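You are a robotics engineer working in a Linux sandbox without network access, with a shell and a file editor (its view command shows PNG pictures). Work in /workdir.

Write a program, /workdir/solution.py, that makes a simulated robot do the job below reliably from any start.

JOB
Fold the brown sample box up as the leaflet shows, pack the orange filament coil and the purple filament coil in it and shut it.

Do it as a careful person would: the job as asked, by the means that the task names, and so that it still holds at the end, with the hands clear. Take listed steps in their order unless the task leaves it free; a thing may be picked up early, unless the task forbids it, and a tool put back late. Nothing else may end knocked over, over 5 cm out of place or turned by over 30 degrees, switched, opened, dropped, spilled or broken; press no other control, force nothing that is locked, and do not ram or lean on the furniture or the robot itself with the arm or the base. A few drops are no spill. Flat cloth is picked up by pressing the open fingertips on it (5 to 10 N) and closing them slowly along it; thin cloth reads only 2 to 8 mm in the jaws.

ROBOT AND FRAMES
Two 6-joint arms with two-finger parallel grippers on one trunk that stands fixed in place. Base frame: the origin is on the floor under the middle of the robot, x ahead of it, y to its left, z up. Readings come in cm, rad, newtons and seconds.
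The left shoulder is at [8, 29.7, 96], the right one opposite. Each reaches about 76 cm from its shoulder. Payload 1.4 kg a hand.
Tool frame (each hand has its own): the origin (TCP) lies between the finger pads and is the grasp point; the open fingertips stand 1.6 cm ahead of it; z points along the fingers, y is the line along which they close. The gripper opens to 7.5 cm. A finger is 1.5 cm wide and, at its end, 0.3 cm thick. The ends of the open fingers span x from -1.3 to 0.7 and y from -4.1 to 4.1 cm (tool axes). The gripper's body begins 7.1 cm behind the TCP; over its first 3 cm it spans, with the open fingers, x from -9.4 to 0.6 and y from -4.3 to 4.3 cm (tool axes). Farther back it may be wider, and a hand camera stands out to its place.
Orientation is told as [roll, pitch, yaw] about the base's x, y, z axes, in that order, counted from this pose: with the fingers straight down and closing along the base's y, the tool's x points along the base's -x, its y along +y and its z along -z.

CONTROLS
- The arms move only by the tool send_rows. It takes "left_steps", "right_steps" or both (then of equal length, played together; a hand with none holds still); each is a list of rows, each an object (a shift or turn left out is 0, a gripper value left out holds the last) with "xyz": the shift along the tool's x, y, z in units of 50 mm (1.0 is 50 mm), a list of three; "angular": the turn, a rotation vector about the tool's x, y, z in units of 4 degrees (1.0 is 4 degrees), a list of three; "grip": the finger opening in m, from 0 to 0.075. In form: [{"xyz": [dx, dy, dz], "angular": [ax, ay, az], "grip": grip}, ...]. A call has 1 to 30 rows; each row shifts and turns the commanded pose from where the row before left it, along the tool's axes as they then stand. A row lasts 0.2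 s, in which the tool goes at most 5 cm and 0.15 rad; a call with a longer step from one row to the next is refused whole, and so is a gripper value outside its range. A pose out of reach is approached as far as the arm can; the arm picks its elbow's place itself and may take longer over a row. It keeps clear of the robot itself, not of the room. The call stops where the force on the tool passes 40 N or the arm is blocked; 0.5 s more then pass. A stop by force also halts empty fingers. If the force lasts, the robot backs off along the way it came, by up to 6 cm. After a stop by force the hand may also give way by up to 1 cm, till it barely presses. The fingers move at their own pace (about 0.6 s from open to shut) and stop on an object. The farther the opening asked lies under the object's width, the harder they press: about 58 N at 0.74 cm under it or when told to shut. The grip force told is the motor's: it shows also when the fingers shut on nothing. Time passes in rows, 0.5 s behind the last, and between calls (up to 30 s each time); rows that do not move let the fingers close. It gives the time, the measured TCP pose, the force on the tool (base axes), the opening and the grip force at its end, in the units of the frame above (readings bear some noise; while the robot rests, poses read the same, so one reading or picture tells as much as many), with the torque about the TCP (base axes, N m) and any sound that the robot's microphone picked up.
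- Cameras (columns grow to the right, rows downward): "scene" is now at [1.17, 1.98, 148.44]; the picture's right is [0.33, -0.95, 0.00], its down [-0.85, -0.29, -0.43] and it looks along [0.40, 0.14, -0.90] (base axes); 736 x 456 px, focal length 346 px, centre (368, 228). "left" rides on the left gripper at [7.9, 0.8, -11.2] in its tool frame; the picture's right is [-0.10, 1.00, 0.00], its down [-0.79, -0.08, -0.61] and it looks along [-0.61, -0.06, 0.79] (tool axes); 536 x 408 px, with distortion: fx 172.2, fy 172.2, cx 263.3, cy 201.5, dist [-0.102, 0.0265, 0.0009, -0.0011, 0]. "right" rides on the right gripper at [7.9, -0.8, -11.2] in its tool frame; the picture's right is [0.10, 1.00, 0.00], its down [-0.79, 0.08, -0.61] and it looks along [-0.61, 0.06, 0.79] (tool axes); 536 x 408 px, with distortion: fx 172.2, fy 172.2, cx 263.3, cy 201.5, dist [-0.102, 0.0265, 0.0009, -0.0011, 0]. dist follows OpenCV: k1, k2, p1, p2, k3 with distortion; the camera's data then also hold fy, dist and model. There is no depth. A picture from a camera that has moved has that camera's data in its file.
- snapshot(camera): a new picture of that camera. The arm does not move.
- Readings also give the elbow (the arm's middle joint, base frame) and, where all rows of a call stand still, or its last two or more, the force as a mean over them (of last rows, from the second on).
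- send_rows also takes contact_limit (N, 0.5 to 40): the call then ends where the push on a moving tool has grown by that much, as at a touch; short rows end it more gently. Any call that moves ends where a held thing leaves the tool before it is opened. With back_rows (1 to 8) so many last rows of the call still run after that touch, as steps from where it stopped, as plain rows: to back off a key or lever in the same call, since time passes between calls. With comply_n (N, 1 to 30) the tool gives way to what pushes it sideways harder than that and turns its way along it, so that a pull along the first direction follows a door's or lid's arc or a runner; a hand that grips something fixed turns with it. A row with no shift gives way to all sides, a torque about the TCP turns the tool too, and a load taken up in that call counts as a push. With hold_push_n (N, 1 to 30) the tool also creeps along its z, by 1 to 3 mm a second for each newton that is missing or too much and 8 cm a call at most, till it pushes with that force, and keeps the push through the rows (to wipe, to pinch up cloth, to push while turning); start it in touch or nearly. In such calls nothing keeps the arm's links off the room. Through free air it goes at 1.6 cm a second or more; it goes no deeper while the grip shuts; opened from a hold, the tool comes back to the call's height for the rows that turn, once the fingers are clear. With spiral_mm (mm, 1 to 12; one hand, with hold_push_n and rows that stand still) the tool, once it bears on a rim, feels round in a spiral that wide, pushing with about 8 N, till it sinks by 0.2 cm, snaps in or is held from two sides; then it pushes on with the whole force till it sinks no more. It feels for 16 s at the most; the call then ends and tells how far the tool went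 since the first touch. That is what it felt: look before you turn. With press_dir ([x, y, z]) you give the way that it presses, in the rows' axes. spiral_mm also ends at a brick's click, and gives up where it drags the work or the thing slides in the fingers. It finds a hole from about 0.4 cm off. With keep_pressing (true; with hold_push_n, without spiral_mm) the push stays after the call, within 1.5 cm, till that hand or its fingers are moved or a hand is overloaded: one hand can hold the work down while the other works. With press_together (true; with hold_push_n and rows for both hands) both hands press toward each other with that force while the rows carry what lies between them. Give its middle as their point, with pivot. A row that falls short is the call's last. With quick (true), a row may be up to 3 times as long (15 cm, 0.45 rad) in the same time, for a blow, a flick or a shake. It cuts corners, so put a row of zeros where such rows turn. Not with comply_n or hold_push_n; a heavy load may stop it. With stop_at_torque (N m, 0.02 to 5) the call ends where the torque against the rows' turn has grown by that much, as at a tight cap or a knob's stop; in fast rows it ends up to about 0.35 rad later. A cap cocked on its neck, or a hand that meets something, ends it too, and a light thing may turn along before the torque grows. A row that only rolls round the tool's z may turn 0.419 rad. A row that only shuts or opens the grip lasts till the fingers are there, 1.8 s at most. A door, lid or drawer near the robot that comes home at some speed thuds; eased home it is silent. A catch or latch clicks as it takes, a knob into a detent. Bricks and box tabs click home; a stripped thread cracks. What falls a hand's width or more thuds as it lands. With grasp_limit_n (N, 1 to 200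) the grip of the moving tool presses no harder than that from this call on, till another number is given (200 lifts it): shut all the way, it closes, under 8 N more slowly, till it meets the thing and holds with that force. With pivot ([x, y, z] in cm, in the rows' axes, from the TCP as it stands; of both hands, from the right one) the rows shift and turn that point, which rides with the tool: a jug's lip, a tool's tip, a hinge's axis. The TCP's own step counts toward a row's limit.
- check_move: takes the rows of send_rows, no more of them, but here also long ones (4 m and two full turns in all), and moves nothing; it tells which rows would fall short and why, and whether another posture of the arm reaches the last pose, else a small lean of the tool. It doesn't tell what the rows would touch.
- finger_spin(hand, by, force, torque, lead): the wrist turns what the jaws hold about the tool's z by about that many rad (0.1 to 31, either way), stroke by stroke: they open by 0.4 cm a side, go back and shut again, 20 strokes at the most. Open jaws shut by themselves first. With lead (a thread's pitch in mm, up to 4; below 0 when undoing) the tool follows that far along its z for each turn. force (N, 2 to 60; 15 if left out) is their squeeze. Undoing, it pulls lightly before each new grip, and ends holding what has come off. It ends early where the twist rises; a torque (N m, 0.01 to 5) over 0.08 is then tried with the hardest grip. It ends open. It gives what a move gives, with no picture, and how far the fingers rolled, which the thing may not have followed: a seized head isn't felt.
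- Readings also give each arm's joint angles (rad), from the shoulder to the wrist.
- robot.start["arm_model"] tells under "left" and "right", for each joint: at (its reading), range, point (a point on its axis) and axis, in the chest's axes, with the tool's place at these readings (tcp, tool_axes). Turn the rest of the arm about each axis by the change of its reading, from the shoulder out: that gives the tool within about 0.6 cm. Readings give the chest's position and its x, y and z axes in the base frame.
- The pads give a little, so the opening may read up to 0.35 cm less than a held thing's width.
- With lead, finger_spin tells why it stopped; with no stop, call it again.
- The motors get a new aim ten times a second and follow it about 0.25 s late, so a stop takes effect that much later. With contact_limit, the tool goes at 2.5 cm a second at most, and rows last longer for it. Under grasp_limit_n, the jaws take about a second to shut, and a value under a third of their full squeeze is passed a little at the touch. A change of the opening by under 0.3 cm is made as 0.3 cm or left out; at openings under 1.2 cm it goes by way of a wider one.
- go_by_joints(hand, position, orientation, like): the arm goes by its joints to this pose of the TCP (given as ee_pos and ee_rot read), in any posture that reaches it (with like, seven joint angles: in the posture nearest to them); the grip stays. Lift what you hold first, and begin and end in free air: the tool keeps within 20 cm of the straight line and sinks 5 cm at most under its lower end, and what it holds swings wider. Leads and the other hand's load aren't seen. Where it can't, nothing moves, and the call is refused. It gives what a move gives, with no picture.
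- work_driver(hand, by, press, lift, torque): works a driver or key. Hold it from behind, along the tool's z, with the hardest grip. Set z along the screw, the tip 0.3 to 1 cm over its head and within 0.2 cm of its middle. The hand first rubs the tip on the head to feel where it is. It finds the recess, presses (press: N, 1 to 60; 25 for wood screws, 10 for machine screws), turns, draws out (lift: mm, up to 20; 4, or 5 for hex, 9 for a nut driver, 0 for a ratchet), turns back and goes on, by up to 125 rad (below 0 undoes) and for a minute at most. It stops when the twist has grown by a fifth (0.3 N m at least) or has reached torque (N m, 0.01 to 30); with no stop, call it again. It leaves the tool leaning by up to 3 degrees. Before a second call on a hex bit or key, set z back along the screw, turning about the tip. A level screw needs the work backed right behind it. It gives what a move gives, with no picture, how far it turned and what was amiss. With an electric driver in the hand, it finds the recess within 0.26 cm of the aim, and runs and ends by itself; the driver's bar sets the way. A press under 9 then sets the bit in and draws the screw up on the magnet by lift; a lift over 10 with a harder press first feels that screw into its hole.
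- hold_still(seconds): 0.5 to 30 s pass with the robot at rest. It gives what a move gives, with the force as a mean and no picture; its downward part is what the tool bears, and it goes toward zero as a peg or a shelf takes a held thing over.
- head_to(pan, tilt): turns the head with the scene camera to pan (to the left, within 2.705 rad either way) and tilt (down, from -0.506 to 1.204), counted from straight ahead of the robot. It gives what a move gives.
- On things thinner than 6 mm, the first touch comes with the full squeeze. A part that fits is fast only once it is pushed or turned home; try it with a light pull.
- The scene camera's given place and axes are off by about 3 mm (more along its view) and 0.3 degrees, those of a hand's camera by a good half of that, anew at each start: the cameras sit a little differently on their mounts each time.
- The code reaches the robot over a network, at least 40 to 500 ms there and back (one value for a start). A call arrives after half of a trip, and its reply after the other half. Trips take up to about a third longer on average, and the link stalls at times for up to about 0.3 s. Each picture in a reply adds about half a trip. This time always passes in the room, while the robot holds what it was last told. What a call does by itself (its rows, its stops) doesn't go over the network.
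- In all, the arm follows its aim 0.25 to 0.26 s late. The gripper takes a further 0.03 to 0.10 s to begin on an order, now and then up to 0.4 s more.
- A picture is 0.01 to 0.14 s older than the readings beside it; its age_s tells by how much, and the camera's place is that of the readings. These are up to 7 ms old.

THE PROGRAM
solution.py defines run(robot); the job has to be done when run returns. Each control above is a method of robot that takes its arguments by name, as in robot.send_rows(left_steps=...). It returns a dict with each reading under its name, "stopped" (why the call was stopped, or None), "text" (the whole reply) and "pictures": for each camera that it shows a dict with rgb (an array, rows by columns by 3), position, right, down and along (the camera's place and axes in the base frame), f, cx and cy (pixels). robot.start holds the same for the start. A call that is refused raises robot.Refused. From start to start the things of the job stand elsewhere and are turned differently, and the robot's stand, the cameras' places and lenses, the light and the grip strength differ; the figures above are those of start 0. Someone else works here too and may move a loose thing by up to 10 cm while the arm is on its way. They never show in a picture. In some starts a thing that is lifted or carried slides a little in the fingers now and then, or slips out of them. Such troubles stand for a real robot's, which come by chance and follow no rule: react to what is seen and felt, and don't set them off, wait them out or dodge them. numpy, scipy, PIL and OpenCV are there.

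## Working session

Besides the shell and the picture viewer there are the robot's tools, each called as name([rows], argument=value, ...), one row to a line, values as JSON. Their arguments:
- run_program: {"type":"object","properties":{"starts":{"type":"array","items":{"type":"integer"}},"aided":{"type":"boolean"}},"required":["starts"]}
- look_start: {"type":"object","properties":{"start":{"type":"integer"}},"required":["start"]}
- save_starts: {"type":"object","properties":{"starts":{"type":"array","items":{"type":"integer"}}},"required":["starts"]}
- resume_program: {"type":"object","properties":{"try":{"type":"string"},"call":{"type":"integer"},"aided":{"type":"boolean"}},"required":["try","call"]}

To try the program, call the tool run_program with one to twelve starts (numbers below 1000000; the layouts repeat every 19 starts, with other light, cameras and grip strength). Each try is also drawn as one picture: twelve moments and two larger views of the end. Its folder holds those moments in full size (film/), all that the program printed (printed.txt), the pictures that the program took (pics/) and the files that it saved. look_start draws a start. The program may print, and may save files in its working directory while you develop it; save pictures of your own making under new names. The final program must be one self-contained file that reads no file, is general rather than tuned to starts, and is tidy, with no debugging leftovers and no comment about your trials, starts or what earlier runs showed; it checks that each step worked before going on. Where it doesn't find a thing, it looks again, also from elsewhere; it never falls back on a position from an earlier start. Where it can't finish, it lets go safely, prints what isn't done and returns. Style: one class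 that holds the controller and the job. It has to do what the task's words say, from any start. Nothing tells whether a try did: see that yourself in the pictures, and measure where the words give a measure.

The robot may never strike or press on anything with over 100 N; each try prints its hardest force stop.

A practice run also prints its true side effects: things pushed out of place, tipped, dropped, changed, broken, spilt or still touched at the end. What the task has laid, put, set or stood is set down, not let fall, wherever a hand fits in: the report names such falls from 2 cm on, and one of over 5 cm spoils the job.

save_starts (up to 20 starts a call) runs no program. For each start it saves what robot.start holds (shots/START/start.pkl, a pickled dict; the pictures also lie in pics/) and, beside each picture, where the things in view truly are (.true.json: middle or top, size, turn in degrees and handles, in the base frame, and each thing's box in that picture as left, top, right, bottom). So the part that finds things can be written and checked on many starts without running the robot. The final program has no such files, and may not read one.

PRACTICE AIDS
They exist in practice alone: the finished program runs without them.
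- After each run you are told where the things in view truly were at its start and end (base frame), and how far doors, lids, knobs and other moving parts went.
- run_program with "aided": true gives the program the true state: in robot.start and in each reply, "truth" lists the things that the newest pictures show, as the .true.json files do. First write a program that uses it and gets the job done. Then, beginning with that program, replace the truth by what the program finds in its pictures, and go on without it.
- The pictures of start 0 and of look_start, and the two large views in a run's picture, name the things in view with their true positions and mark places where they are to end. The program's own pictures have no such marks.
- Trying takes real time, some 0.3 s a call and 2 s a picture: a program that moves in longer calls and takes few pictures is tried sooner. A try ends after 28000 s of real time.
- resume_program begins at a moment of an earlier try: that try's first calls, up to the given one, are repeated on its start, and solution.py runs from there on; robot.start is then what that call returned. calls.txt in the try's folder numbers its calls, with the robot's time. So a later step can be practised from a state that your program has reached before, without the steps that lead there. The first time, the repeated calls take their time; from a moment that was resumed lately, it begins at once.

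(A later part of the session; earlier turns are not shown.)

```bash
cd /workdir && cat src/b_ctrl.py
```

```text
class BoxPacker:
    def __init__(self, robot):
        self.robot = robot
        self.now = robot.start
        self.arms = {hand: arm_of(robot.start, hand) for hand in HANDS}
        self.state = np.zeros(SIZE)
        spread = np.zeros(SIZE)
        for hand in HANDS:
            spread[ERRORS[hand]] = [0.025, 0.025, 0.025, 0.05, 0.05, 0.05, 0.5, 0.5, 0.3, 0.12, 0.12, 0.12]
        spread[HEAD] = [0.25, 0.25, 0.35, 0.004, 0.004, 0.004]
        self.cov = np.diag(spread ** 2)
        self.sent = {hand: self.read_pose(hand) for hand in HANDS}
        self.aim = {hand: self.joints(hand) for hand in HANDS}
        self.lead = {hand: np.zeros(6) for hand in HANDS}
        self.grip = {hand: 7.5 for hand in HANDS}
        self.push = {hand: np.zeros(3) for hand in HANDS}
        self.bias = {hand: np.zeros(6) for hand in HANDS}
        self.unsure = {hand: True for hand in HANDS}

    # ---- arms ----

    def joints(self, hand):
        return np.array(self.now[hand + "_joint angles"])[JOINTS]

    def read_pose(self, hand):
        return (np.array(self.now[hand + "_ee_pos"], float),
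                Rotation.from_euler("xyz", self.now[hand + "_ee_rot"]).as_matrix() @ DOWN)

    def true_chain(self, hand, joints, state=None):
        """forward() for these readings, with the arm's estimated errors."""
        errors = (self.state if state is None else state)[ERRORS[hand]]
        tcp, tool, points, axes = forward(self.arms[hand], joints + errors[:6] + sag(self.arms[hand], joints))
        return tcp + errors[6:9], tool, points + errors[6:9], axes

    def pose(self, hand):
        return self.true_chain(hand, self.joints(hand))[:2]

    def aimed(self, hand):
        return self.true_chain(hand, self.aim[hand])[:2]

    def solve(self, hand, position, rotation, joints=None):
        """The readings at which the tool truly has this pose, and by how much it is missed."""
        arm, errors = self.arms[hand], self.state[ERRORS[hand]]
        joints = self.aim[hand] if joints is None else joints
        offset = errors[:6] + sag(arm, joints)
        low, high = arm.limits[:, 0] + 0.05, arm.limits[:, 1] - 0.05
        low[2] = 0.42
        joints, miss = inverse(arm, position - errors[6:9], rotation, joints + offset, low + offset, high + offset)
        return joints - offset, miss

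    def plan(self, hand, waypoints, usual):
        """The rows along straight lines through the waypoints."""
        (position, rotation), joints = self.aimed(hand), self.aim[hand]
        grip, push, rows = self.grip[hand], self.push[hand], []
        for goal in waypoints:
            twist = rotvec(goal.rotation @ rotation.T)
            goal_grip = grip if goal.grip is None else goal.grip
            step = goal.step or usual
            count = int(max(1, np.ceil(max(np.linalg.norm(goal.position - position) / step,
                                           np.linalg.norm(twist) / min(0.11, 0.07 * step),
                                           np.linalg.norm(goal.push - push) / 4, abs(goal_grip - grip) / 2.0))))
            count = 1 if step > 50 else count
            for part in np.arange(1, count + 1) / count:
                joints, miss = self.solve(hand, position + part * (goal.position - position),
                                          turn(part * twist) @ rotation, joints)
                rows.append(Row(joints, grip + part * (goal_grip - grip), push + part * (goal.push - push), goal.aside, miss))
            position, rotation, grip, push = goal.position, goal.rotation, goal_grip, goal.push
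        return rows

    def command(self, hand, row):
        """The pose to command for a row: the soft joints are led by their friction and by the wanted push."""
        arm = self.arms[hand]
        tcp, tool, points, axes = forward(arm, row.joints)
        bias = row.push @ jacobian(tcp + tool @ [0, row.aside, TIP], points, axes)[:3] / JOINT_STIFFNESS
        self.lead[hand] = np.clip(self.lead[hand] + (row.joints + bias - self.aim[hand] - self.bias[hand]) / 0.008, -1, 1)
        self.aim[hand], self.bias[hand], self.grip[hand], self.push[hand] = row.joints, bias, row.grip, row.push
        joints = np.clip(row.joints + bias + self.lead[hand] * JOINT_FRICTION, *(arm.limits + [0.01, -0.01]).T)
        return forward(arm, joints)[:2]

    def subdivided(self, targets):
        """The commanded poses and grips, with more put between those that are too far apart for one row."""
        poses, dense = dict(self.sent), []
        for target in targets:
            moves = {hand: (position - poses[hand][0], rotvec(poses[hand][1].T @ rotation))
                     for hand, (position, rotation, _) in target.items()}
            count = int(max(max(np.linalg.norm(shift) / 4.9, np.linalg.norm(twist) / 0.147)
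                            for shift, twist in moves.values())) + 1
            dense += [{hand: (poses[hand][0] + part * shift, poses[hand][1] @ turn(part * twist), target[hand][2])
                       for hand, (shift, twist) in moves.items()} for part in np.arange(1, count + 1) / count]
            poses.update(dense[-1])
        return dense

    def send(self, targets, **options):
        """One call of send_rows."""
        rows = {hand + "_steps": [] for hand in targets[0]}
        for target in targets:
            for hand, (position, rotation, grip) in target.items():
                before, axes = self.sent[hand]
                rows[hand + "_steps"].append({"xyz": ((position - before) @ axes / 5).tolist(),
                                              "angular": (np.degrees(rotvec(axes.T @ rotation)) / 4).tolist(),
                                              "grip": float(np.clip(grip / 100, 0, 0.075))})
                self.sent[hand] = (position, rotation)
        self.now = self.robot.send_rows(**rows, **options)

    def play(self, plans, sliding=False, **options):
        """Send the planned rows; with sliding, card is meant to slide in the jaws, and that halts nothing."""
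        targets = [{hand: (*self.command(hand, rows[min(index, len(rows) - 1)]), self.grip[hand])
                    for hand, rows in plans.items()} for index in range(max(map(len, plans.values())))]
        while targets:
            targets = self.subdivided(targets)
            batch, targets = targets[:30], targets[30:]
            meant = {hand: (*self.sent[hand], self.grip[hand]) for hand in HANDS}
            self.send(batch, **options)
            stopped, short = self.now["stopped"], re.search(r"as far as the arm can: rows? (\d+)", self.now["text"])
            if stopped:
                self.sent = {hand: self.read_pose(hand) for hand in HANDS}
                self.unsure = {hand: True for hand in HANDS}
            elif short:
                self.sent.update({hand: batch[int(short[1]) - 1][hand][:2] for hand in plans})
                self.unsure.update({hand: True for hand in plans})
            if stopped and sliding and "left the tool" in stopped:
                row = int(re.search(r"stopped in row (\d+)", self.now["text"])[1])
                pressing = {hand: meant[hand] for hand in HANDS if self.push[hand].any()}
                targets = [{**pressing, **target} for target in batch[min(row, len(batch) - 1):] + targets]
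            elif stopped or short:
                for hand in HANDS if stopped else plans:
                    self.aim[hand] = self.joints(hand)
                    self.lead[hand], self.bias[hand], self.push[hand] = np.zeros(6), np.zeros(6), np.zeros(3)
                    self.grip[hand] = min(self.now[hand + "_finger_gap"], 7.5) if hand in plans else self.grip[hand]
                raise Halted(stopped or "out of reach")

    def anchor(self, hand):
        """In free air: command the present pose anew, so that the commanded pose is known again."""
        position, rotation = self.read_pose(hand)
        self.now = self.robot.go_by_joints(hand=hand, position=position.tolist(), orientation=self.now[hand + "_ee_rot"],
                                           like=self.now[hand + "_joint angles"])
        self.sent[hand], self.aim[hand], self.unsure[hand] = (position, rotation), self.joints(hand), False
        self.lead[hand], self.bias[hand], self.push[hand] = np.zeros(6), np.zeros(6), np.zeros(3)

    def move(self, step=2.5, left=None, right=None, **options):
        self.play({hand: self.plan(hand, points, step) for hand, points in zip(HANDS, (left, right)) if points}, **options)

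    def swing(self, **goals):
        """Go through free air by the joints."""
        plans, ends = {}, {}
        for hand, goal in goals.items():
            if self.unsure[hand]:
                self.anchor(hand)
            ends[hand] = self.solve(hand, goal.position, goal.rotation)
        count = int(max(np.abs(joints - self.aim[hand]).max() for hand, (joints, _) in ends.items()) / 0.08) + 2
        for hand, (joints, miss) in ends.items():
            grip = self.grip[hand] if goals[hand].grip is None else goals[hand].grip
            plans[hand] = [Row(self.aim[hand] + part * (joints - self.aim[hand]), grip, np.zeros(3), 0.0, miss)
                           for part in np.arange(1, count + 1) / count]
        self.play(plans)

    def back_off(self, hand, grip):
        """After a halt: open so wide and go up into free air."""
        for _ in range(3):
            position, rotation = self.aimed(hand)
            rise = np.array([0, 0, max(TABLE + 12 - position[2], 1.5)])
            with suppress(Halted):
                self.move(**{hand: [Waypoint(position + part * rise, rotation, grip, np.zeros(3), 0.0, 1.5)
                                    for part in (0.05, 0.1, 1)]})
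                break
        self.anchor(hand)

    # ---- the box frame ----

    def point(self, u, v, w):
        return yawed(self.state[2]) @ [u, v, w] + [self.state[0], self.state[1], TABLE]

    def local(self, point):
        return (point - self.point(0, 0, 0)) @ yawed(self.state[2])

    def at(self, tip, rotation, grip=None, aside=0.0, push=(0, 0, 0), step=None):
        """The waypoint that puts the fingertips (or a point aside of them along the tool's y) at a place on the box."""
        rotation = yawed(self.state[2]) @ rotation
        return Waypoint(self.point(*tip) - rotation @ [0, aside, TIP], rotation, grip, yawed(self.state[2]) @ push,
                        aside, step)

    def tip(self, hand, aside=0.0):
        position, rotation = self.pose(hand)
        return self.local(position + rotation @ [0, aside, TIP])

    def fold(self, name):
        return self.state[FOLDS.start + NAMES.index(name)]

    def expect(self, name, angle, spread):
        index = FOLDS.start + NAMES.index(name)
        self.cov[index, :] = self.cov[:, index] = 0
        self.state[index], self.cov[index, index] = angle, spread ** 2

    def loosen(self, shift, yaw):
        self.cov[BOX, BOX] += np.diag([shift, shift, yaw]) ** 2

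    # ---- seeing ----

    def picture(self, name):
        return camera_of(self.robot.snapshot(camera=name)["pictures"][name])

    def corrected(self, name, camera, state):
        """The camera where it truly is by this state, and how its shift and turn depend on the state.

        Six more entries behind the state hold what the arm's errors do not explain in this one picture."""
        slope = np.hstack([np.zeros((6, SIZE)), np.eye(6)])
        position, axes = camera.position, camera.axes
        if name in HANDS:
            read_tcp, read_tool = forward(self.arms[name], self.joints(name))[:2]
            tcp, tool, points, joint_axes = self.true_chain(name, self.joints(name), state)
            position = tcp + tool @ ((position - read_tcp) @ read_tool + state[ERRORS[name]][9:])
            axes = tool @ read_tool.T @ axes
            slope[:, ERRORS[name]] = np.hstack([jacobian(position, points, joint_axes),
                                                np.vstack([np.hstack([np.eye(3), tool]), np.zeros((3, 6))])])
        else:
            position, axes = position + state[HEAD][:3], turn(state[HEAD][3:]) @ axes
            slope[:, HEAD] = np.eye(6)
        moved = {"position": position + state[SIZE:SIZE + 3], "axes": turn(state[SIZE + 3:]) @ axes}
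        return SimpleNamespace(**{**vars(camera), **moved}), slope

    def track(self, name, camera, slack=1):
        """Fit the box's edges to a picture and update the estimate; gives the share of edges that were found."""
        features = colour_features(camera.rgb)
        prior = np.r_[self.state, np.zeros(6)]
        cov = np.diag(np.r_[np.zeros(SIZE), np.repeat([0.12 * slack, 0.006 * slack] if name in HANDS else [0.02, 0.0003], 3) ** 2] + 1e-8)
        cov[:SIZE, :SIZE] += self.cov
        information = np.linalg.inv(cov)
        state = prior.copy()
        spreads = np.sqrt(np.diag(cov)[FOLDS])

        def look(reach, panels=None):
            view, slope = self.corrected(name, camera, state)
            edges = edge_profiles(view, features, state, reach, panels)
            if edges is not None:
                edges.slope = edges.by_camera @ slope
                edges.slope[:, :FOLDS.stop] += edges.by_state
            return edges

        sure = ~(CARRIED & (spreads > 4)).any(1)
        edges = look(1, sure)
        if edges is not None:
            rigid = cov.copy()
            rigid[FOLDS, :] = rigid[:, FOLDS] = 0
            doubt = np.sqrt(np.percentile(np.einsum("ni,ij,nj->n", edges.slope, rigid, edges.slope), 75))
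            if doubt > 2:
                state += self.best_guess(look(min(int(3 * doubt) + 3, 45), sure), rigid)
        for index in np.flatnonzero(spreads > 4):
            sure = ~(CARRIED & (spreads > 4) & (np.arange(len(NAMES)) > index)).any(1)
            angles = state[FOLDS.start + index] + np.arange(-9 * spreads[index], 4.01 * spreads[index], 2.5)
            scores = []
            for angle in angles[angles > -4]:
                state[FOLDS.start + index] = angle
                edges = look(2, CARRIED[:, index] & sure)
                found = 0 if edges is None else (np.minimum(edges.response.max(1), 0.7) - 0.3)[edges.response.any(1)].sum()
                scores.append(found - min(0.15 * ((angle - prior[FOLDS.start + index]) / spreads[index]) ** 2, 1.2))
            state[FOLDS.start + index] = angles[angles > -4][np.argmax(scores)]
        for reach in (8, 5, 4, 3, 3):
            edges = look(reach)
            if edges is None:
                return 0.0
            response = np.maximum(edges.response - 0.12 - (reach > 5) * np.median(edges.response, 1, keepdims=True), 0)
            step = np.zeros(len(state))
            for width in reach / np.array([2, 2, 3]):
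                expected = edges.slope @ step
                peak = (response * np.exp(-(edges.offsets - expected[:, None]) ** 2 / (2 * max(width, 1.5) ** 2))).argmax(1)
                near = response ** 4 * (np.abs(edges.offsets - edges.offsets[peak][:, None]) < 1.6)
                offset = near @ edges.offsets / (near.sum(1) + 1e-12)
                weight = np.minimum(response[np.arange(len(peak)), peak] / 0.2, 1)
                weight = weight / (1 + ((offset - expected) / max(width / 2, 0.7)) ** 2)
                total = edges.slope.T @ (edges.slope * weight[:, None]) / 4 + information
                step = np.linalg.solve(total, edges.slope.T @ (weight * offset) / 4 - information @ (state - prior))
            state += step
        counted = edges.response.any(1)
        self.found = dict(zip(NAMES, np.bincount(edges.panel, weight > 0.4, len(NAMES))))
        self.fit = (self.corrected(name, camera, state)[0], state, edges, offset, weight)
        share = (weight > 0.4).sum() / (counted.sum() + 20)
        if share > 0.4:
            self.state, self.cov = state[:SIZE], np.linalg.inv(total)[:SIZE, :SIZE]
        return share

    @staticmethod
    def best_guess(edges, cov):
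        """The step within a wide uncertainty that lays most edges on something like them."""
        random = np.random.default_rng(0)
        values, vectors = np.linalg.eigh(cov)
        root = vectors * np.sqrt(np.maximum(values, 0))
        _, strengths, directions = np.linalg.svd(edges.slope @ root, full_matrices=False)
        basis = root @ directions[:6].T
        slope = edges.slope @ basis
        strengths = np.maximum(strengths[:basis.shape[1]] / np.sqrt(len(slope)), 1e-3)
        response = np.maximum(np.minimum(edges.response, 0.7) - np.median(edges.response, 1, keepdims=True), 0)
        guesses = random.normal(size=(6000, basis.shape[1])) * 1.3
        for blur, keep in ((4, 150), (3, 60), (2, 20), (1, 5), (0.7, 1)):
            smooth = cv2.GaussianBlur(response, (0, 0), sigmaX=2 * blur, sigmaY=1e-3) * np.sqrt(blur + 1)
            index = np.rint((guesses @ slope.T - edges.offsets[0]) * 2).astype(int).clip(0, len(edges.offsets) - 1)
            score = smooth[np.arange(len(slope)), index].sum(1) - 0.3 * (guesses ** 2).sum(1)
            best = guesses[np.argsort(-score)[:keep]]
            guesses = np.repeat(best, 3000 // keep, 0)
            guesses = np.vstack([best, guesses + random.normal(size=guesses.shape) * np.minimum(0.5 * blur / strengths, 0.5)])
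        return basis @ best[0]

    def see(self, name):
        return self.track(name, self.picture(name))
```

```bash
cd /workdir && cat src/c_job.py && cat src/dev.py && cat exp.py && cat exp_029.py
```

```text
    def look(self, camera="left"):
        return self.see(camera)

    # ---- raising a panel from the table ----

    def jaws(self, name, inner, roll, gap, grip=None, press=0.0, step=None, even=False):
        """The jaws across a crease: the inner fingertip so far out and up from it, the outer one raised by roll."""
        crease = CREASES[name]
        outward = np.append(polar(1, crease.bearing), 0)
        aside = -np.sign(lean(crease.yaw)[:, 1] @ outward) * gap / 2
        point = self.at(np.append(crease.place, inner[1]) + inner[0] * outward, lean(crease.yaw, crease.bearing, roll),
                        gap if grip is None else grip, aside, (0, 0, -press), step)
        return point._replace(aside=0.0) if even else point

    def most_roll(self, name, inner, gap):
        joints = self.aim["left"]
        for roll in range(15, CREASES[name].roll + 1, 5):
            joints, miss = self.solve("left", *self.jaws(name, inner, roll + 2, gap)[:2], joints)
            if miss > 0.3:
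                return max(roll - 5, 15)
        return roll

    def review(self, name, angle, spread, shift=0.4):
        """Look at a panel that has just been let go."""
        if self.unsure["left"]:
            self.anchor("left")
        self.expect(name, angle, spread)
        self.loosen(shift, 2 * shift)
        self.look()

    def pry(self, name, press):
        """Pinch the panel between its crease and its edge and roll the hand, so that it stays up a little."""
        out, up = polar(CREASES[name].width, self.fold(name))
        gap, most = min(out + 1.9, 7.5), min(self.most_roll(name, (0, CARD), out), 45)
        inner, level = out + 0.55 - gap, -2.3
        landed = self.jaws(name, (inner, CARD), level, gap, press=11, even=True)
        self.move(left=[self.jaws(name, (inner, 1.4 + up), level, gap), self.jaws(name, (inner, CARD), level, gap, step=0.5)])
        self.move(left=[landed] + [landed._replace(grip=grip, step=99) for grip in steps(gap, out - 0.2, 0.45)]
                  + [self.jaws(name, (-0.3, CARD), roll, out + 0.1, out - (0.5 if roll < 24 else 0.8),
                               min(press, 11 + 2 * (roll + 3)), 99)
                     for roll in np.r_[level + 1, level + 1, level + 1, steps(level + 1, 16, 3.2), steps(16, most, 5)]], sliding=True)
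        outward = yawed(self.state[2] + CREASES[name].bearing)[:, 0]
        roll = np.degrees(np.arcsin(self.aimed("left")[1][:, 2] @ outward))
        self.move(left=[self.jaws(name, (-0.3, 0.6), roll, 7.5), self.jaws(name, (-0.5, 4), 0.7 * roll, 7.5),
                        self.jaws(name, (-1, 5.5), -2, 7.5)])
        self.review(name, self.fold(name) + 10, 8)

    def clamp(self, name):
        """Shut the jaws on the raised panel's edge, which stands it upright; gives the radius of the fingertips."""
        width, start = CREASES[name].width, self.fold(name)
        out, up = polar(width, start)
        depth = min(up - 0.1, 2.4)
        path = [self.jaws(name, (out - 6, up + 1.5), 0, 7.5), self.jaws(name, (out - 6, up - depth + 0.3), 0, 7.5, step=1)]
        for angle in np.arange(start, 89, 8):
            edge, gap = polar(width, angle), depth / np.tan(np.radians(angle)) + CARD
            gap = min(gap, out + CARD)
            path.append(self.jaws(name, (edge[0] + 0.15 - gap, edge[1] - depth + 0.15), 0, gap, press=3, step=99))
        path.append(self.jaws(name, (-0.15, width - depth + 0.15), 0, CARD, 0, 3))
        self.move(left=path)
        self.tips('clamped')
        return width - depth

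    def clamped(self, name, radius, angle, grip=0.0):
        return self.jaws(name, polar(radius, angle) + polar(CARD / 2, angle + 90) + [0, CARD / 2], angle - 90, CARD, grip, 3, 99)

    def bend(self, name, radius, angle):
        """Lay the clamped panel over as far as the wrist can follow, and let it go where it comes to rest."""
        angle = min(angle, 90 + self.most_roll(name, polar(radius, 135), CARD))
        self.move(left=[self.clamped(name, radius, a) for a in steps(90, angle, 5)])
        self.tips('clamp rolled')
        self.now = self.robot.hold_still(seconds=2)
        rest = 0.6 * angle - 5
        out, up = polar(CREASES[name].width, rest)
        self.move(left=[self.clamped(name, radius, a) for a in steps(angle, min(rest + 10, 90), 7)]
                  + [self.jaws(name, (out - 5, up - 1.5), 0, 7.5, step=1), self.jaws(name, (out - 5, up + 1.5), 0, 7.5)])
        self.review(name, rest, 10, 0.7)

    def press_over(self, name, angle, seconds=2, press=22):
        """With one fingertip holding the box down behind the crease, lay the panel over with the other."""
        width, start = CREASES[name].width, self.fold(name)
        out, up = polar(width, start)
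        behind = min(6.7 - out, width + 0.8)
        roll = min(self.most_roll(name, (-behind, CARD), 4), 35)
        radius = min(behind * np.sin(np.radians(roll)), width - 1.2)

        def pressing(angle):
            span = polar(radius, angle) + polar(CARD / 2, angle - 90) + [behind, -0.3]
            return self.jaws(name, (-behind, 0.45), np.degrees(np.arctan2(span[1], span[0])), np.hypot(*span),
                             press=press, step=99, even=True)

        path = [self.jaws(name, (-behind, up + 1.5), 2, 7.5), self.jaws(name, (-behind, CARD), 2, 7.5, step=1.2),
                self.jaws(name, (-behind, CARD), 2, 7.5, press=press)]
        shut = behind * np.cos(np.radians(roll)) + CARD
        path += [self.jaws(name, (-behind, CARD + 0.15 * part), 2 + part * (roll - 2), 7.5 + part ** 2 * (shut - 7.5),
                           press=press, step=99) for part in steps(0, 1, 0.11)]
        self.move(left=path)
        self.tips(f'anchored behind {behind:.1f} roll {roll} radius {radius:.1f}')
        self.move(left=[pressing(a) for a in steps(90 + roll, angle, 5)])
        self.tips('pressed')
        self.now = self.robot.hold_still(seconds=seconds)
        rest = 0.6 * angle - 4
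        out, up = polar(width, rest)
        self.move(left=[self.jaws(name, (-behind, CARD), 15, 7.5, press=15, step=1),
                        self.jaws(name, (-behind, CARD), 2, 7.5, step=1), self.jaws(name, (-behind, up + 1.5), 2, 7.5)])
        self.review(name, rest - 4, 10, 0.7)

    def carry(self, hand, place):
        """Slide the box, which that hand holds, to this x, y and yaw."""
        tip, rotation = self.local(self.aimed(hand)[0]), yawed(-self.state[2]) @ self.aimed(hand)[1]
        self.state[BOX] = place
        self.move(1.5, **{hand: [self.at(tip + rotation[:, 2] * TIP, rotation)]})
        self.loosen(0.5, 1.5)

    def drag_box(self, place):
        """Press the open fingertips on the flat blank and slide it to this x, y and yaw."""
        spot = np.clip(40 - self.state[0], -6, 6)
        drag = np.append(0.4 * unit(place[:2] - self.state[:2]), 0) @ yawed(place[2])

        def pressing(height, push=(0, 0, 0), step=None):
            return self.at((spot, 3, height), lean(0), 7.5, 0.0, push, step)

        self.swing(left=pressing(8))
        self.see("left")
        self.move(left=[pressing(2), pressing(CARD, step=0.7), pressing(CARD, (0, 0, -8))])
        self.state[BOX] = place
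        self.move(1.5, left=[pressing(CARD, 8 * (drag + [0, 0, -1])), pressing(CARD), pressing(8, step=2.5)])
        self.loosen(1, 3)
        self.see("left")

    def raise_panel(self, name, rest, place=None):
        self.swing(left=self.jaws(name, (-1, 9), -2, 7.5))
        self.move(left=[self.jaws(name, (-1, 4), -2, 7.5)])
        self.look()
        presses = 0
        for attempt in range(10):
            if self.fold(name) > rest - 4 or presses == 2:
                break
            try:
                if self.fold(name) < 22:
                    self.pry(name, 17)
                elif self.fold(name) < 48:
                    radius = self.clamp(name)
                    if place is not None:
                        self.carry("left", place)
                    self.bend(name, radius, min(130, (rest + 5) / 0.6))
                else:
                    self.press_over(name, min((rest + 4) / 0.6 + 10, 178))
                    presses += 1
            except Halted:
                self.back_off("left", 7.5)
                self.review(name, self.fold(name) + 10, 12, 0.8)
        self.move(left=[self.jaws(name, (-3, 9), 0, 7.5)])

    # ---- the ears ----

    def on_ear(self, ear, angle, height, grip, press=0.0, step=None):
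        """The jaws across an ear that stands at this angle, the fingertips so far up its side wall."""
        _, side, end = ear
        rotation, shift = panel_frames({("side", side): self.fold(("side", side)) + 5, ear: angle})[ear]
        x, z = np.array([0, side * end, 0]), np.array([-side, 0, 0])
        tip = rotation @ [side * (7.65 + height), end * (7.82 + (3.4 if side < 0 else 4.4)), 0] + shift
        tool = np.array([x, np.cross(z, x), z]).T @ about([0, 1, 0], -20 * (side > 0))
        return self.at(tip, rotation @ tool, grip, 0.0, (0, 0, -press), step)

    def fold_ear(self, hand, ear, angle, press):
        start, height = self.fold(ear), 3.9
        self.swing(**{hand: self.on_ear(ear, start, 9, 3.5)})
        self.see(hand)
        self.move(**{hand: [self.on_ear(ear, start, 6.5, 3.5), self.on_ear(ear, start, height, 3.5, step=1),
                            self.on_ear(ear, start, height, 0.3), self.on_ear(ear, start, height, 0, 4)]})
        self.move(**{hand: [self.on_ear(ear, a, height, 0, np.interp(a, [0, 70], [4, press]), 99)
                            for a in steps(start, angle, 6)]})
        self.now = self.robot.hold_still(seconds=2)
        rest = 0.6 * angle - 5
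        self.move(**{hand: [self.on_ear(ear, a, height, 0, press, 99) for a in steps(angle, rest, 7)]
                     + [self.on_ear(ear, rest, height, 3), self.on_ear(ear, rest, 9, 3)]})
        self.expect(ear, rest - 5, 8)
        self.expect(("side", ear[1]), self.fold(("side", ear[1])), 3)
        self.loosen(0.7, 3)
        self.see(hand)

    def shift_box(self, place):
        """Take the box by the top of a side wall and slide it to this x, y and yaw."""
        name = ("side", 1 if self.state[0] + place[0] < 72 else -1)
        out, up = polar(5.8, self.fold(name))

        def across(out, up, grip, step=None):
            return self.at((name[1] * (7.65 + out), 1.5, up), lean(-90), grip, step=step)

        self.swing(left=across(out, 9, 4))
        self.see("left")
        self.move(left=[across(out, 6.5, 4), across(out - 0.3, 4.2, 4, 1.2), across(0.2, 4.2, 0.3), across(0, 4.2, 0)])
        self.carry("left", place)
        self.move(left=[across(0.3, 4.2, 3.5), across(0.8, 9, 4)])
        self.loosen(0.5, 1.5)
        self.see("left")

    # ---- the front wall ----

    def on_floor(self, hand, back, height, grip=None, press=0.0, step=None):
        """The shut fingertips over the box's floor, leaning away from the other hand."""
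        side = 1 if hand == "left" else -1
        return self.at((1, side * (2.5 + back), height), lean(0, -90 * side, 28) @ about([0, 1, 0], -15), grip, 0.0,
                       (0, 0, -press), step)

    def hold_floor(self, hand):
        self.swing(**{hand: self.on_floor(hand, 1.5, 10, 0)})
        self.see(hand)
        self.move(**{hand: [self.on_floor(hand, 0, 2), self.on_floor(hand, 0, CARD, step=0.7),
                            self.on_floor(hand, 0, CARD, press=20)]})

    def leave_floor(self, hand):
        self.move(**{hand: [self.on_floor(hand, 0, CARD), self.on_floor(hand, 1.5, 10)]})

    def crease_top(self, squeeze=30, most=55):
        """Pry up the narrow top of the front wall: one fingertip holds the wall down, the other drags the top up."""
        up = polar(5.7, self.fold("inner"))[1]

        def anchored(behind, roll, gap, press=0.0, step=99, height=CARD, grip=None):
            return self.jaws("inner", (-0.6 - behind, height), roll, gap, grip, press, step, True)

        self.move(left=[anchored(1.2, 0, 7.5, step=2.5, height=up + 1.5), anchored(1.2, 0, 7.5, step=1), anchored(1.2, 0, 7.5, 15, 1)]
                  + [anchored(1.2, np.interp(gap, [3, 5.5, 7.5], [0, 10, 0]), gap, 15) for gap in steps(7.5, 2.4, 0.5)], sliding=True)
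        self.move(left=[anchored(1.2, 0, 1.9, 18, grip=0)] * 4
                  + [anchored(np.interp(roll, [5, 25], [1.2, 0.2]), roll, np.interp(roll, [5, 25], [1.8, 0.6]), 18, grip=0)
                     for roll in steps(0, most, 4)], sliding=True, grasp_limit_n=squeeze)
        self.tips('rolled')
        self.now = self.robot.hold_still(seconds=2)
        self.move(left=[anchored(0.2, 30, 0.6, 10, 1, grip=0), anchored(0.5, 5, 3, step=1.5, height=1), anchored(1, 0, 5, step=2.5, height=8)],
                  sliding=True, grasp_limit_n=200)
        self.expect("top", 35, 4)
        self.review("inner", 42, 8, 1)

    def on_inner(self, front, roll, radius, grip, lift=0.0, step=None):
        """The jaws across the inner wall, which stands on the front wall's end and leans by roll towards the lid."""
        out, up = polar(5.81, front) + polar(0.68, front + 45) + polar(radius, 90 + roll)
        return self.at((-1, -8.15 - out, CARD / 2 + up), lean(0, -90, roll) @ about([0, 1, 0], -12), grip,
                       0.0, (0, 0, lift), step)

    def lift_front(self):
        """Lift the front wall by the inner wall, so that it stays up a little."""
        start = self.fold("top") + self.fold("inner") - 90
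        self.move(right=[self.on_inner(0, start, 7.5, 4.5), self.on_inner(0, start, 3.6, 4.5, step=1.2),
                         self.on_inner(0, start, 3.6, 0.3), self.on_inner(0, start, 3.6, 0)])
        self.tips('clamped','right')
        self.move(right=[self.on_inner(a, np.interp(a, [0, 30, 56], [start, 5, 16]), 3.6, 0, 3, 99) for a in steps(0, 56, 4)])
        self.now = self.robot.hold_still(seconds=1.5)
        self.move(right=[self.on_inner(a, np.interp(a, [28, 56], [3, 16]), 3.6, 0, 0, 99) for a in steps(56, 28, 6)]
                  + [self.on_inner(27, 3, 3.6, 4.5), self.on_inner(27, 3, 8, 4.5)])

    def straddle(self, outer, span, grip=None, push=(0, 0), step=None):
        """One fingertip outside the front wall at (v, w), the other so far from it towards the lid and up."""
        gap = np.hypot(*span)
        point = self.at((0, *outer), lean(0, 90, np.degrees(np.arctan2(span[1], span[0]))),
                        gap if grip is None else grip, -gap / 2, (0, *push), step)
        return point._replace(aside=0.0)

    def folding(self, angle, push):
        """The outer fingertip holds the front wall upright; the other has laid the inner wall over by this angle."""
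        top = np.interp(angle, [75, 135, 170], [35, 62, 90])
        radius = np.interp(angle, [90, 115, 135, 180], [1.9, 2.0, 2.35, 3.3])
        tip = [-8.15, 5.96] + polar(0.68, 90 - top) + polar(radius, 90 - angle) + polar(CARD / 2, 180 - angle)
        outer = np.array([-8.45, np.interp(angle, [75, 135], [4.5, 2.7])])
        return self.straddle(outer, tip - outer, None, push, 0.5)
< truncated lines 266-267 >
        self.swing(right=self.straddle((-20, 9), polar(0.3, 55)))
        self.move(right=[self.straddle((-17, 1.3), polar(0.3, 55))])
        self.move(right=[self.straddle(outer, polar(gap, 55), None, (push, 0), 0.8) for outer, gap, push in
                         (((-12.6, 1.5), 0.3, 1), ((-11.8, 3), 2, 2), ((-10.3, 4), 4, 2), ((-8.7, 4.6), 5, 3))])
        for angle, push in ((70, (2, -1)), (95, (2, -8)), (115, (1, -12)), (135, (0, -14))):
            self.move(right=[self.folding(angle, push)], sliding=True)
        for angle, push in ((150, (0, -14)), (160, (0, -13)), (170, (0, -12)), (179, (0, -12))):
            self.move(right=[self.folding(angle, push)], sliding=True)
            self.tips('f','right')
        self.move(right=[self.straddle((-8.35, 2.4), (1, 0), 0, (0, -16))], sliding=True, grasp_limit_n=15)
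        self.now = self.robot.hold_still(seconds=1)
        self.p(self.now['right_finger_gap'], self.now['right_grip_force'], self.truth_text())
        self.move(right=[self.straddle((-9.0, 2.3), (3, 0))], grasp_limit_n=200)
        self.move(right=[self.straddle((-9.0, 9), (3, 0))])

    # ---- the back wall and the lid ----

    def on_flap(self, back, roll, radius, grip, step=None):
        """The jaws across the flap while the back wall and the lid stand at this angle."""
        out, up = polar(21.14, back) + polar(radius, 90 + roll)
        return self.at((0, 8.15 + out, CARD / 2 + up), lean(0, 90, roll) @ about([0, 1, 0], -15), grip, step=step)

    def behind_lid(self, radius, angle, roll, step=None):
        out, up = polar(radius, angle)
        return self.at((0, 8.15 + out, CARD / 2 + up), lean(0, -90, roll) @ about([0, 1, 0], -15), 0, step=step)

    def raise_back(self):
        start = self.fold("flap") - 90
        self.swing(left=self.on_flap(0, start, 9, 4.5))
        self.see("left")
        self.hold_floor("right")
        start = self.fold("flap") - 90
        self.move(left=[self.on_flap(0, start, 6.5, 4.5), self.on_flap(0, start, 3, 4.5, 1.2), self.on_flap(0, start, 3, 0.3),
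                        self.on_flap(0, start, 3, 0)])
        self.move(left=[self.on_flap(a, min(start + a, start + 0.75 * a + 3), 3, 0, 99) for a in steps(0, 55, 3)])
        self.now = self.robot.hold_still(seconds=1)
        self.move(left=[self.on_flap(a, start + 0.75 * a + 3, 3, 0, 99) for a in steps(55, 27, 4)]
                  + [self.on_flap(26, start + 24, 3, 4.5), self.on_flap(26, start + 24, 8, 4.5), self.on_flap(35, 0, 12, 4.5)])
        self.expect("back", 26, 5)
        self.expect("lid", 0, 2)
        self.expect("flap", self.fold("flap"), 5)
        self.see("left")
        back = self.fold("back")
        self.move(left=[self.behind_lid(29, back + 8, 20), self.behind_lid(26, back - 9, 50), self.behind_lid(19, back - 8, 50)])
        self.move(left=[self.behind_lid(np.interp(a, [25, 60], [19, 16]), a, 50, 99) for a in steps(back - 8, 98, 4)])
        self.now = self.robot.hold_still(seconds=2)
        self.move(left=[self.behind_lid(16, 60, 50), self.behind_lid(22, 35, 50), self.behind_lid(28, 35, 40)])
        self.leave_floor("right")
        self.expect("back", 48, 6)
        self.expect("lid", 3, 5)
        self.see("right")

    def closing(self, angle, push, radius=4.5):
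        """One fingertip holds the back wall upright; the other has laid the lid over by this angle."""
        span = [-0.3, 1.37] + polar(radius, 90 + angle) + polar(CARD / 2, angle)
        gap = np.hypot(*span)
        return self.at((0, 8.45, 4.6), lean(0, -90, np.degrees(np.arctan2(span[1], -span[0]))), gap, gap / 2, (0, *push),
                       0.5)._replace(aside=0.0)

    def close_lid(self):
        block = lean(0, 90, 35)
        self.swing(right=self.at((0, -13, 9), block, 0))
        self.see("right")
        self.move(right=[self.at((0, -10.5, 3.5), block), self.at((0, -8.7, 3.5), block, step=0.7)])
        behind = lean(0, -90, 62)
        self.move(left=[self.at((0, 24, 5), behind, 0), self.at((0, 15, 2.6), behind), self.at((0, 12, 3), behind)])
        for outer, gap, push in (((10.3, 4), 3, 3), ((8.9, 4.6), 5.5, 3)):
            self.move(left=[self.at((0, *outer), behind, gap, gap / 2, (0, -push, 0), 0.8)])
        for angle, push in ((15, (-4, -1)), (30, (-4, -2)), (45, (-4, -4)), (60, (-4, -6)), (75, (-4, -8)), (90, (-4, -12))):
            self.move(left=[self.closing(angle, push)])
        self.move(right=[self.at((0, -11, 5), block), self.at((0, -11, 9), block), self.at((0, -5.5, 9), block)])
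        self.move(right=[self.at((0, -5.5, 6.1), block, step=0.6)])
        self.move(right=[self.at((0, -5.5, 6.1), block, push=(0, 0, -15))])
        self.now = self.robot.hold_still(seconds=5)
        self.move(left=[self.closing(80, (0, 0))._replace(grip=7.5), self.at((0, 12, 13), lean(0, -90, 25))])
        self.move(right=[self.at((0, -5.5, 6.1), block), self.at((0, -5.5, 8), block, step=0.5)])
        self.move(right=[self.at((0, -14, 14), block)])


# ================= development harness =================
import pickle, time, sys, os, traceback
np.set_printoptions(precision=2, suppress=True, linewidth=220)
TN={'front wall':'front','wall top':'top','inner wall':'inner','back wall':'back','lid':'lid','lid flap':'flap','left side':('side',-1),'right side':('side',1),'left lid wing':('wing',-1),'right lid wing':('wing',1),'left back ear':('ear',-1,1),'right back ear':('ear',1,1),'left front ear':('ear',-1,-1),'right front ear':('ear',1,-1)}
def short(n):
    if isinstance(n,str): return n
    return {'side':'S','wing':'W','ear':'E'}[n[0]]+'nf'[n[1]>0]+('FB'[n[2]>0] if len(n)>2 else '')
def vec(v,n=1): return '('+','.join('0' if abs(x)<.5*10.**-n else f'{x:.{n}f}' for x in v)+')'
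def true_box(truth):
    now={t['name']:t for t in truth}
    if 'brown sample box' not in now: return None
    b=now['brown sample box']; c=np.array(b['centre']); num=0
    for nm,p in(('lid',None),('front wall',(0,-8.15)),('back wall',(0,8.15)),('left side',(-7.65,0)),('right side',(7.65,0))):
        t=now.get('brown sample box '+nm)
        if t and p: d=np.array(t['pivot'])-c; num+=complex(d[0],d[1])*complex(p[0],-p[1])
    yaw=np.degrees(np.angle(num)) if abs(num)>100 else b['yaw']
    return np.array([c[0],c[1],yaw]),b['tilt'],c[2]
RESUME=None
START=int((re.findall(r'start(\d+)',os.getcwd()) or [0])[-1])
class Spy:
    def __init__(s,robot,dev): s._r=robot; s._d=dev; s.start=robot.start; s.Refused=robot.Refused
    def __getattr__(s,name):
        def call(**kw):
            d=s._d
            if name=='snapshot': d.mark()
            r=getattr(s._r,name)(**kw); d.got(name,kw,r); return r
        return call
class Dev(BoxPacker):
    verbose=True; use_truth=False
    def __init__(s,robot):
        s.log=[]; s.T={}; s.tb=None; s.n=0; s.out=open('trace.txt','w',buffering=1); s.fits=[]; s.seen_now=set()
        spy=Spy(robot,s)
        if RESUME:
            log=pickle.load(open(f'/workdir/runs/{RESUME[0]}/log.pkl','rb')); spy.start={**log[0]['reply'],**robot.start}; spy.start['chest position']=log[0]['reply']['chest position']
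        BoxPacker.__init__(s,spy); s.got('start',{},spy.start); s.n=0
        if RESUME: s.restore(log,RESUME[1]); s.p('RESUMED',RESUME,'ee diff',[vec(np.subtract(robot.start[h+'_ee_pos'],s.now[h+'_ee_pos']),2) for h in HANDS if h+'_ee_pos' in robot.start]); s.got('start',{},robot.start)
    def mark(s): pass
    def got(s,name,kw,r):
        if name not in('snapshot','check_move','start'): s.n+=1
        elif name=='snapshot': s.n+=1
        s.log.append(dict(call=name,n=s.n,kw=kw,reply=r,state=s.state.copy(),cov=s.cov.copy(),aim=dict(s.aim),sent=dict(s.sent),lead=dict(s.lead),grip=dict(s.grip),push=dict(s.push),bias=dict(s.bias),extra={k:pickle.loads(pickle.dumps(getattr(s,k))) for k in getattr(s,'KEEP',()) if hasattr(s,k)}))
        if 'truth' in r:
            s.seen_now=set()
            for t in r['truth']:
                k=TN.get(t['name'][17:],t['name']); s.T[k]=t; s.seen_now.add(k)
            s.tb=true_box(r['truth']) or s.tb
        for l in r.get('text','').split('\n'):
            if l and not l.startswith(('left_','right_','left joints','right joints','clock','chest','head','taken','stops so far')): s.p('   TEXT',l.replace('out of reach, approached as far as the arm can','OOR').replace('the commanded pose is now the measured one','CMD=MEAS')[:260])
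    def p(s,*a): print(*a,file=s.out)
    def truth_text(s):
        if s.tb is None: return ''
        return ' '.join(f"{short(k)}={s.T[k]['now']:.0f}{'' if k in s.seen_now else '?'}" for k in NAMES if k in s.T and abs(s.T[k]['now'])>2.5)+f" | box{vec(s.tb[0])}"+(f" tilt{s.tb[1]}" if s.tb[1] else '')
    def play(s,plans,**kw):
        miss=max(r.miss for rows in plans.values() for r in rows)
        try: BoxPacker.play(s,plans,**kw); ok=None
        except Halted as e: ok=e
        t=f"#{s.n} t={s.now['clock']:.0f} "
        for h in plans:
            p,R=s.aimed(h); F=np.array(s.now[h+'_contact_force'])@yawed(s.state[2]); a=plans[h][-1].aside; q=s.local(p+R@[0,a,TIP])
            t+=f"{h[0].upper()}{vec(q)} d{vec(s.tip(h,a)-q)} F{vec(F,0)} g{s.now[h+'_finger_gap']:.1f} "
        s.p(t+(f'MISS {miss:.1f} ' if miss>.3 else '')+s.truth_text())
        if ok: raise ok
    def track(s,name,cam,*a,**k):
        t0=time.process_time(); before=s.state.copy(); s.fit=None; sh=BoxPacker.track(s,name,cam,*a,**k)
        s.p(f"#{s.n} see {name} share {sh:.2f} ({time.process_time()-t0:.1f}s) est",' '.join(f"{short(k)}={a:.0f}" for k,a in zip(NAMES,s.state[FOLDS]) if abs(a)>1.5),vec(s.state[:3]),'TRUE',s.truth_text())
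        if s.fit is not None: cv2.imwrite(f'fit_{s.n:03d}_{name}.jpg',draw_fit(s.fit),[1,92])
        return sh
    def take_truth(s,folds=True):
        s.state[BOX]=s.tb[0]; s.cov[BOX,:]=0; s.cov[:,BOX]=0; s.cov[BOX,BOX]=np.diag([.05,.05,.3])**2
        for k in NAMES:
            if folds and k in s.seen_now: s.expect(k,s.T[k]['now'],.5)
    def look(s,*a,**k):
        r=BoxPacker.look(s,*a,**k)
        if s.use_truth: s.take_truth()
        return r
    def tips(s,tag,hand='left'):
        g=s.now[hand+'_finger_gap']; sh=0; s.p('     ',tag,vec(s.tip(hand,-g/2)-sh),vec(s.tip(hand,g/2)-sh),'grip',s.now[hand+'_grip_force'],'T',vec(np.array(s.now[hand+'_wrist_torque'])@yawed(s.state[2]),2))
    def probe(s,tag,hand='left'):
        """true tool pose by one picture, estimate untouched"""
        keep=s.state.copy(),s.cov.copy(); s.loosen(.5,1); s.cov[ERRORS[hand],:]=0; s.cov[:,ERRORS[hand]]=0
        cam=s.picture(hand); model=s.corrected(hand,cam,np.r_[s.state,np.zeros(6)])[0]; p,R=s.pose(hand)
        sh=BoxPacker.track(s,hand,cam,8); c=s.fit[0]; D=c.axes@model.axes.T; R2=D@R; p2=c.position+D@(p-model.position)
        st=s.state; s.state=s.fit[1][:SIZE]; g=s.now[hand+'_finger_gap']
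        tips=[s.local(p2+R2@[0,a*g/2,TIP]) for a in(-1,1)]; Y=yawed(s.state[2])
        s.state,s.cov=keep
        s.p(f"      probe {tag} sh {sh:.2f} rot-model{vec(np.degrees(rotvec(D))@Y)} rot-aim{vec(np.degrees(rotvec(R2@s.aimed(hand)[1].T))@Y)} tips{vec(tips[0],2)}{vec(tips[1],2)} grip {s.now[hand+'_grip_force']} T{vec(np.array(s.now[hand+'_wrist_torque'])@Y,2)}")
    def restore(s,log,n):
        i=max(i for i,e in enumerate(log) if e['n']==n); e=log[min(i+1,len(log)-1)]
        s.arms=log[0]['arms']; s.state,s.cov=e['state'],e['cov']; e=log[i]; s.aim,s.sent,s.lead,s.grip,s.push,s.bias=e['aim'],e['sent'],e['lead'],e['grip'],e['push'],e['bias']
        for k,v in e['extra'].items(): setattr(s,k,v)
        for e in log[:i+1]:
            if 'clock' in e['reply']: s.now=e['reply']
            for t in e['reply'].get('truth',[]): s.T[TN.get(t['name'][17:],t['name'])]=t
        s.unsure={h:False for h in HANDS}; s.n=n; s.log=[dict(e,reply={**e['reply'],'pictures':{}}) for e in log[:i+1]]; s.tb=true_box(list(s.T.values()))
    def save(s):
        s.log[0]['arms']=s.arms; pickle.dump(s.log,open('log.pkl','wb'))
def draw_fit(fit,sc=1.5):
    cam,state,e,off,w=fit
    im=cv2.resize(cam.rgb[...,::-1],None,fx=sc,fy=sc,interpolation=cv2.INTER_CUBIC)
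    for p,n,o,k in zip(e.pixel,e.normal,off,w):
        cv2.circle(im,tuple(((p+.5)*sc).astype(int).tolist()),1,(0,255,0) if k>.4 else (0,0,255),-1)
    return im
def run(robot):
    d=Dev(robot)
    try: experiment(d)
    except Exception: d.p(traceback.format_exc()); print('EXCEPTION')
    finally: d.save()
RESUME=('029_start12',140)
def experiment(d):
    s=d
    s.move(right=[s.straddle((-17, 1.3), polar(0.3, 55))])
    s.move(right=[s.straddle(outer, polar(gap, 55), None, (push, 0), 0.8) for outer, gap, push in
                     (((-12.6, 1.5), 0.3, 1), ((-11.8, 3), 2, 2), ((-10.3, 4), 4, 2), ((-8.7, 4.6), 5, 3))])
    s.move(right=[s.folding(angle, push) for angle, push in ((70, (2, -1)), (95, (2, -8)), (115, (1, -12)), (135, (0, -14)))], sliding=True)
    s.move(right=[s.folding(angle, push) for angle, push in ((150, (0, -14)), (160, (0, -13)), (170, (0, -10)), (179, (0, -8)))], sliding=True)
    w=s.tip('right')[2]
    def rolled(roll,push):
        R=lean(0,90,-roll); back=R[:,2]*(5.9-w)
        return s.at(np.array([0,-7.8,5.9])+back,R,0,0,(0,0,-push),0.5)
    s.move(right=[rolled(0,5)]*4,sliding=True); s.tips('pinch','right')
    for roll in (8,16,24,32):
        s.move(right=[rolled(roll,12)],sliding=True); s.tips('roll','right')
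    s.move(right=[rolled(0,12)],sliding=True); s.tips('roll','right')
    s.move(right=[s.straddle((-9.0, 3.5), (3, 0))])
    s.move(right=[s.straddle((-9.0, 9), (3, 0))])
def calib(d):
    for k in range(2):
        d.swing(left=d.at((-3,12+3*k,10-4*k),lean(-10-40*k,-30,15+20*k),0)); d.see('left')
def experiment(d):
    flap,wing,sq,most,r,pr={16:(100,90,30,55,2.0,1),35:(100,90,50,55,2.5,.8),12:(82,90,30,60,2.0,.7)}[START]
    d.take_truth(); d.swing(right=d.at((-8,-45,22),lean(0),0)); calib(d)
    d.drag_box(np.array([38.,16,0]))
    d.raise_panel('inner',26)
    if d.fold('inner')<36: d.pry('inner',17)
    d.crease_top(sq,most)
    d.raise_panel(('side',-1),86)
    d.raise_panel(('side',1),86)
    for ear in (('ear',1,1),('ear',-1,1),('ear',-1,-1)): d.fold_ear('left',ear,148,9)
    d.shift_box((38,9,0))
    d.swing(left=d.at((0,16,14),lean(0),0))
    for k in range(2):
        d.swing(right=d.at((-3,-20-3*k,14-3*k),lean(30+30*k,60,10+15*k),7.5)); d.see('right')
    d.fold_ear('right',('ear',1,-1),148,9)
    d.swing(right=d.on_inner(0,-20,10,4.5)); d.see('right')
    d.hold_floor('left'); d.lift_front()
    d.expect('front',27,6); d.expect('inner',d.fold('inner'),5); d.see('right')
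    d.lock_front(r,pr); d.leave_floor('left')
    if d.T['front']['now']<85: return
    for k in ('front','top','inner',('side',1),('side',-1),('ear',1,-1),('ear',-1,-1)): d.expect(k,89,2)
    d.see('right'); d.swing(right=d.at((0,-20,14),lean(0),0))
    d.raise_panel('flap',flap)
    d.raise_panel(('wing',-1),wing)
    d.raise_panel(('wing',1),wing)
    d.shift_box((38,9,0))
    d.raise_back()
    d.close_lid()
    d.now=d.robot.hold_still(seconds=3); d.see('scene')
```

```bash
cd /workdir && ls v | tail -50 && ls runs | tail -20 && cat start0/pics/000_scene.true.json 2>/dev/null | head -50; ls shots/0 shots/0/pics; sed -n 262,270p src/c_job.py
```

```text
a.png
b.png
c.png
m0.png
m1.png
026_start16
026_start35
026_start54
027_start12
027_start16
027_start31
027_start35
027_start54
027_start73
028_start12
028_start16
028_start31
028_start35
028_start54
028_start73
029_start12
029_start16
029_start35
030_start12
031_start12
shots/0:
pics
start.pkl

shots/0/pics:
000_left.json
000_left.png
000_left.true.json
000_right.json
000_right.png
000_right.true.json
000_scene.json
000_scene.png
000_scene.true.json
        radius = np.interp(angle, [90, 115, 135, 180], [1.9, 2.0, 2.35, 3.3])
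        tip = [-8.15, 5.96] + polar(0.68, 90 - top) + polar(radius, 90 - angle) + polar(CARD / 2, 180 - angle)
        outer = np.array([-8.45, np.interp(angle, [75, 135], [4.5, 2.7])])
        return self.straddle(outer, tip - outer, None, push, 0.5)

    def lock_front(self):
        self.swing(right=self.straddle((-20, 9), polar(0.3, 55)))
        self.move(right=[self.straddle((-17, 1.3), polar(0.3, 55))])
        self.move(right=[self.straddle(outer, polar(gap, 55), None, (push, 0), 0.8) for outer, gap, push in
```

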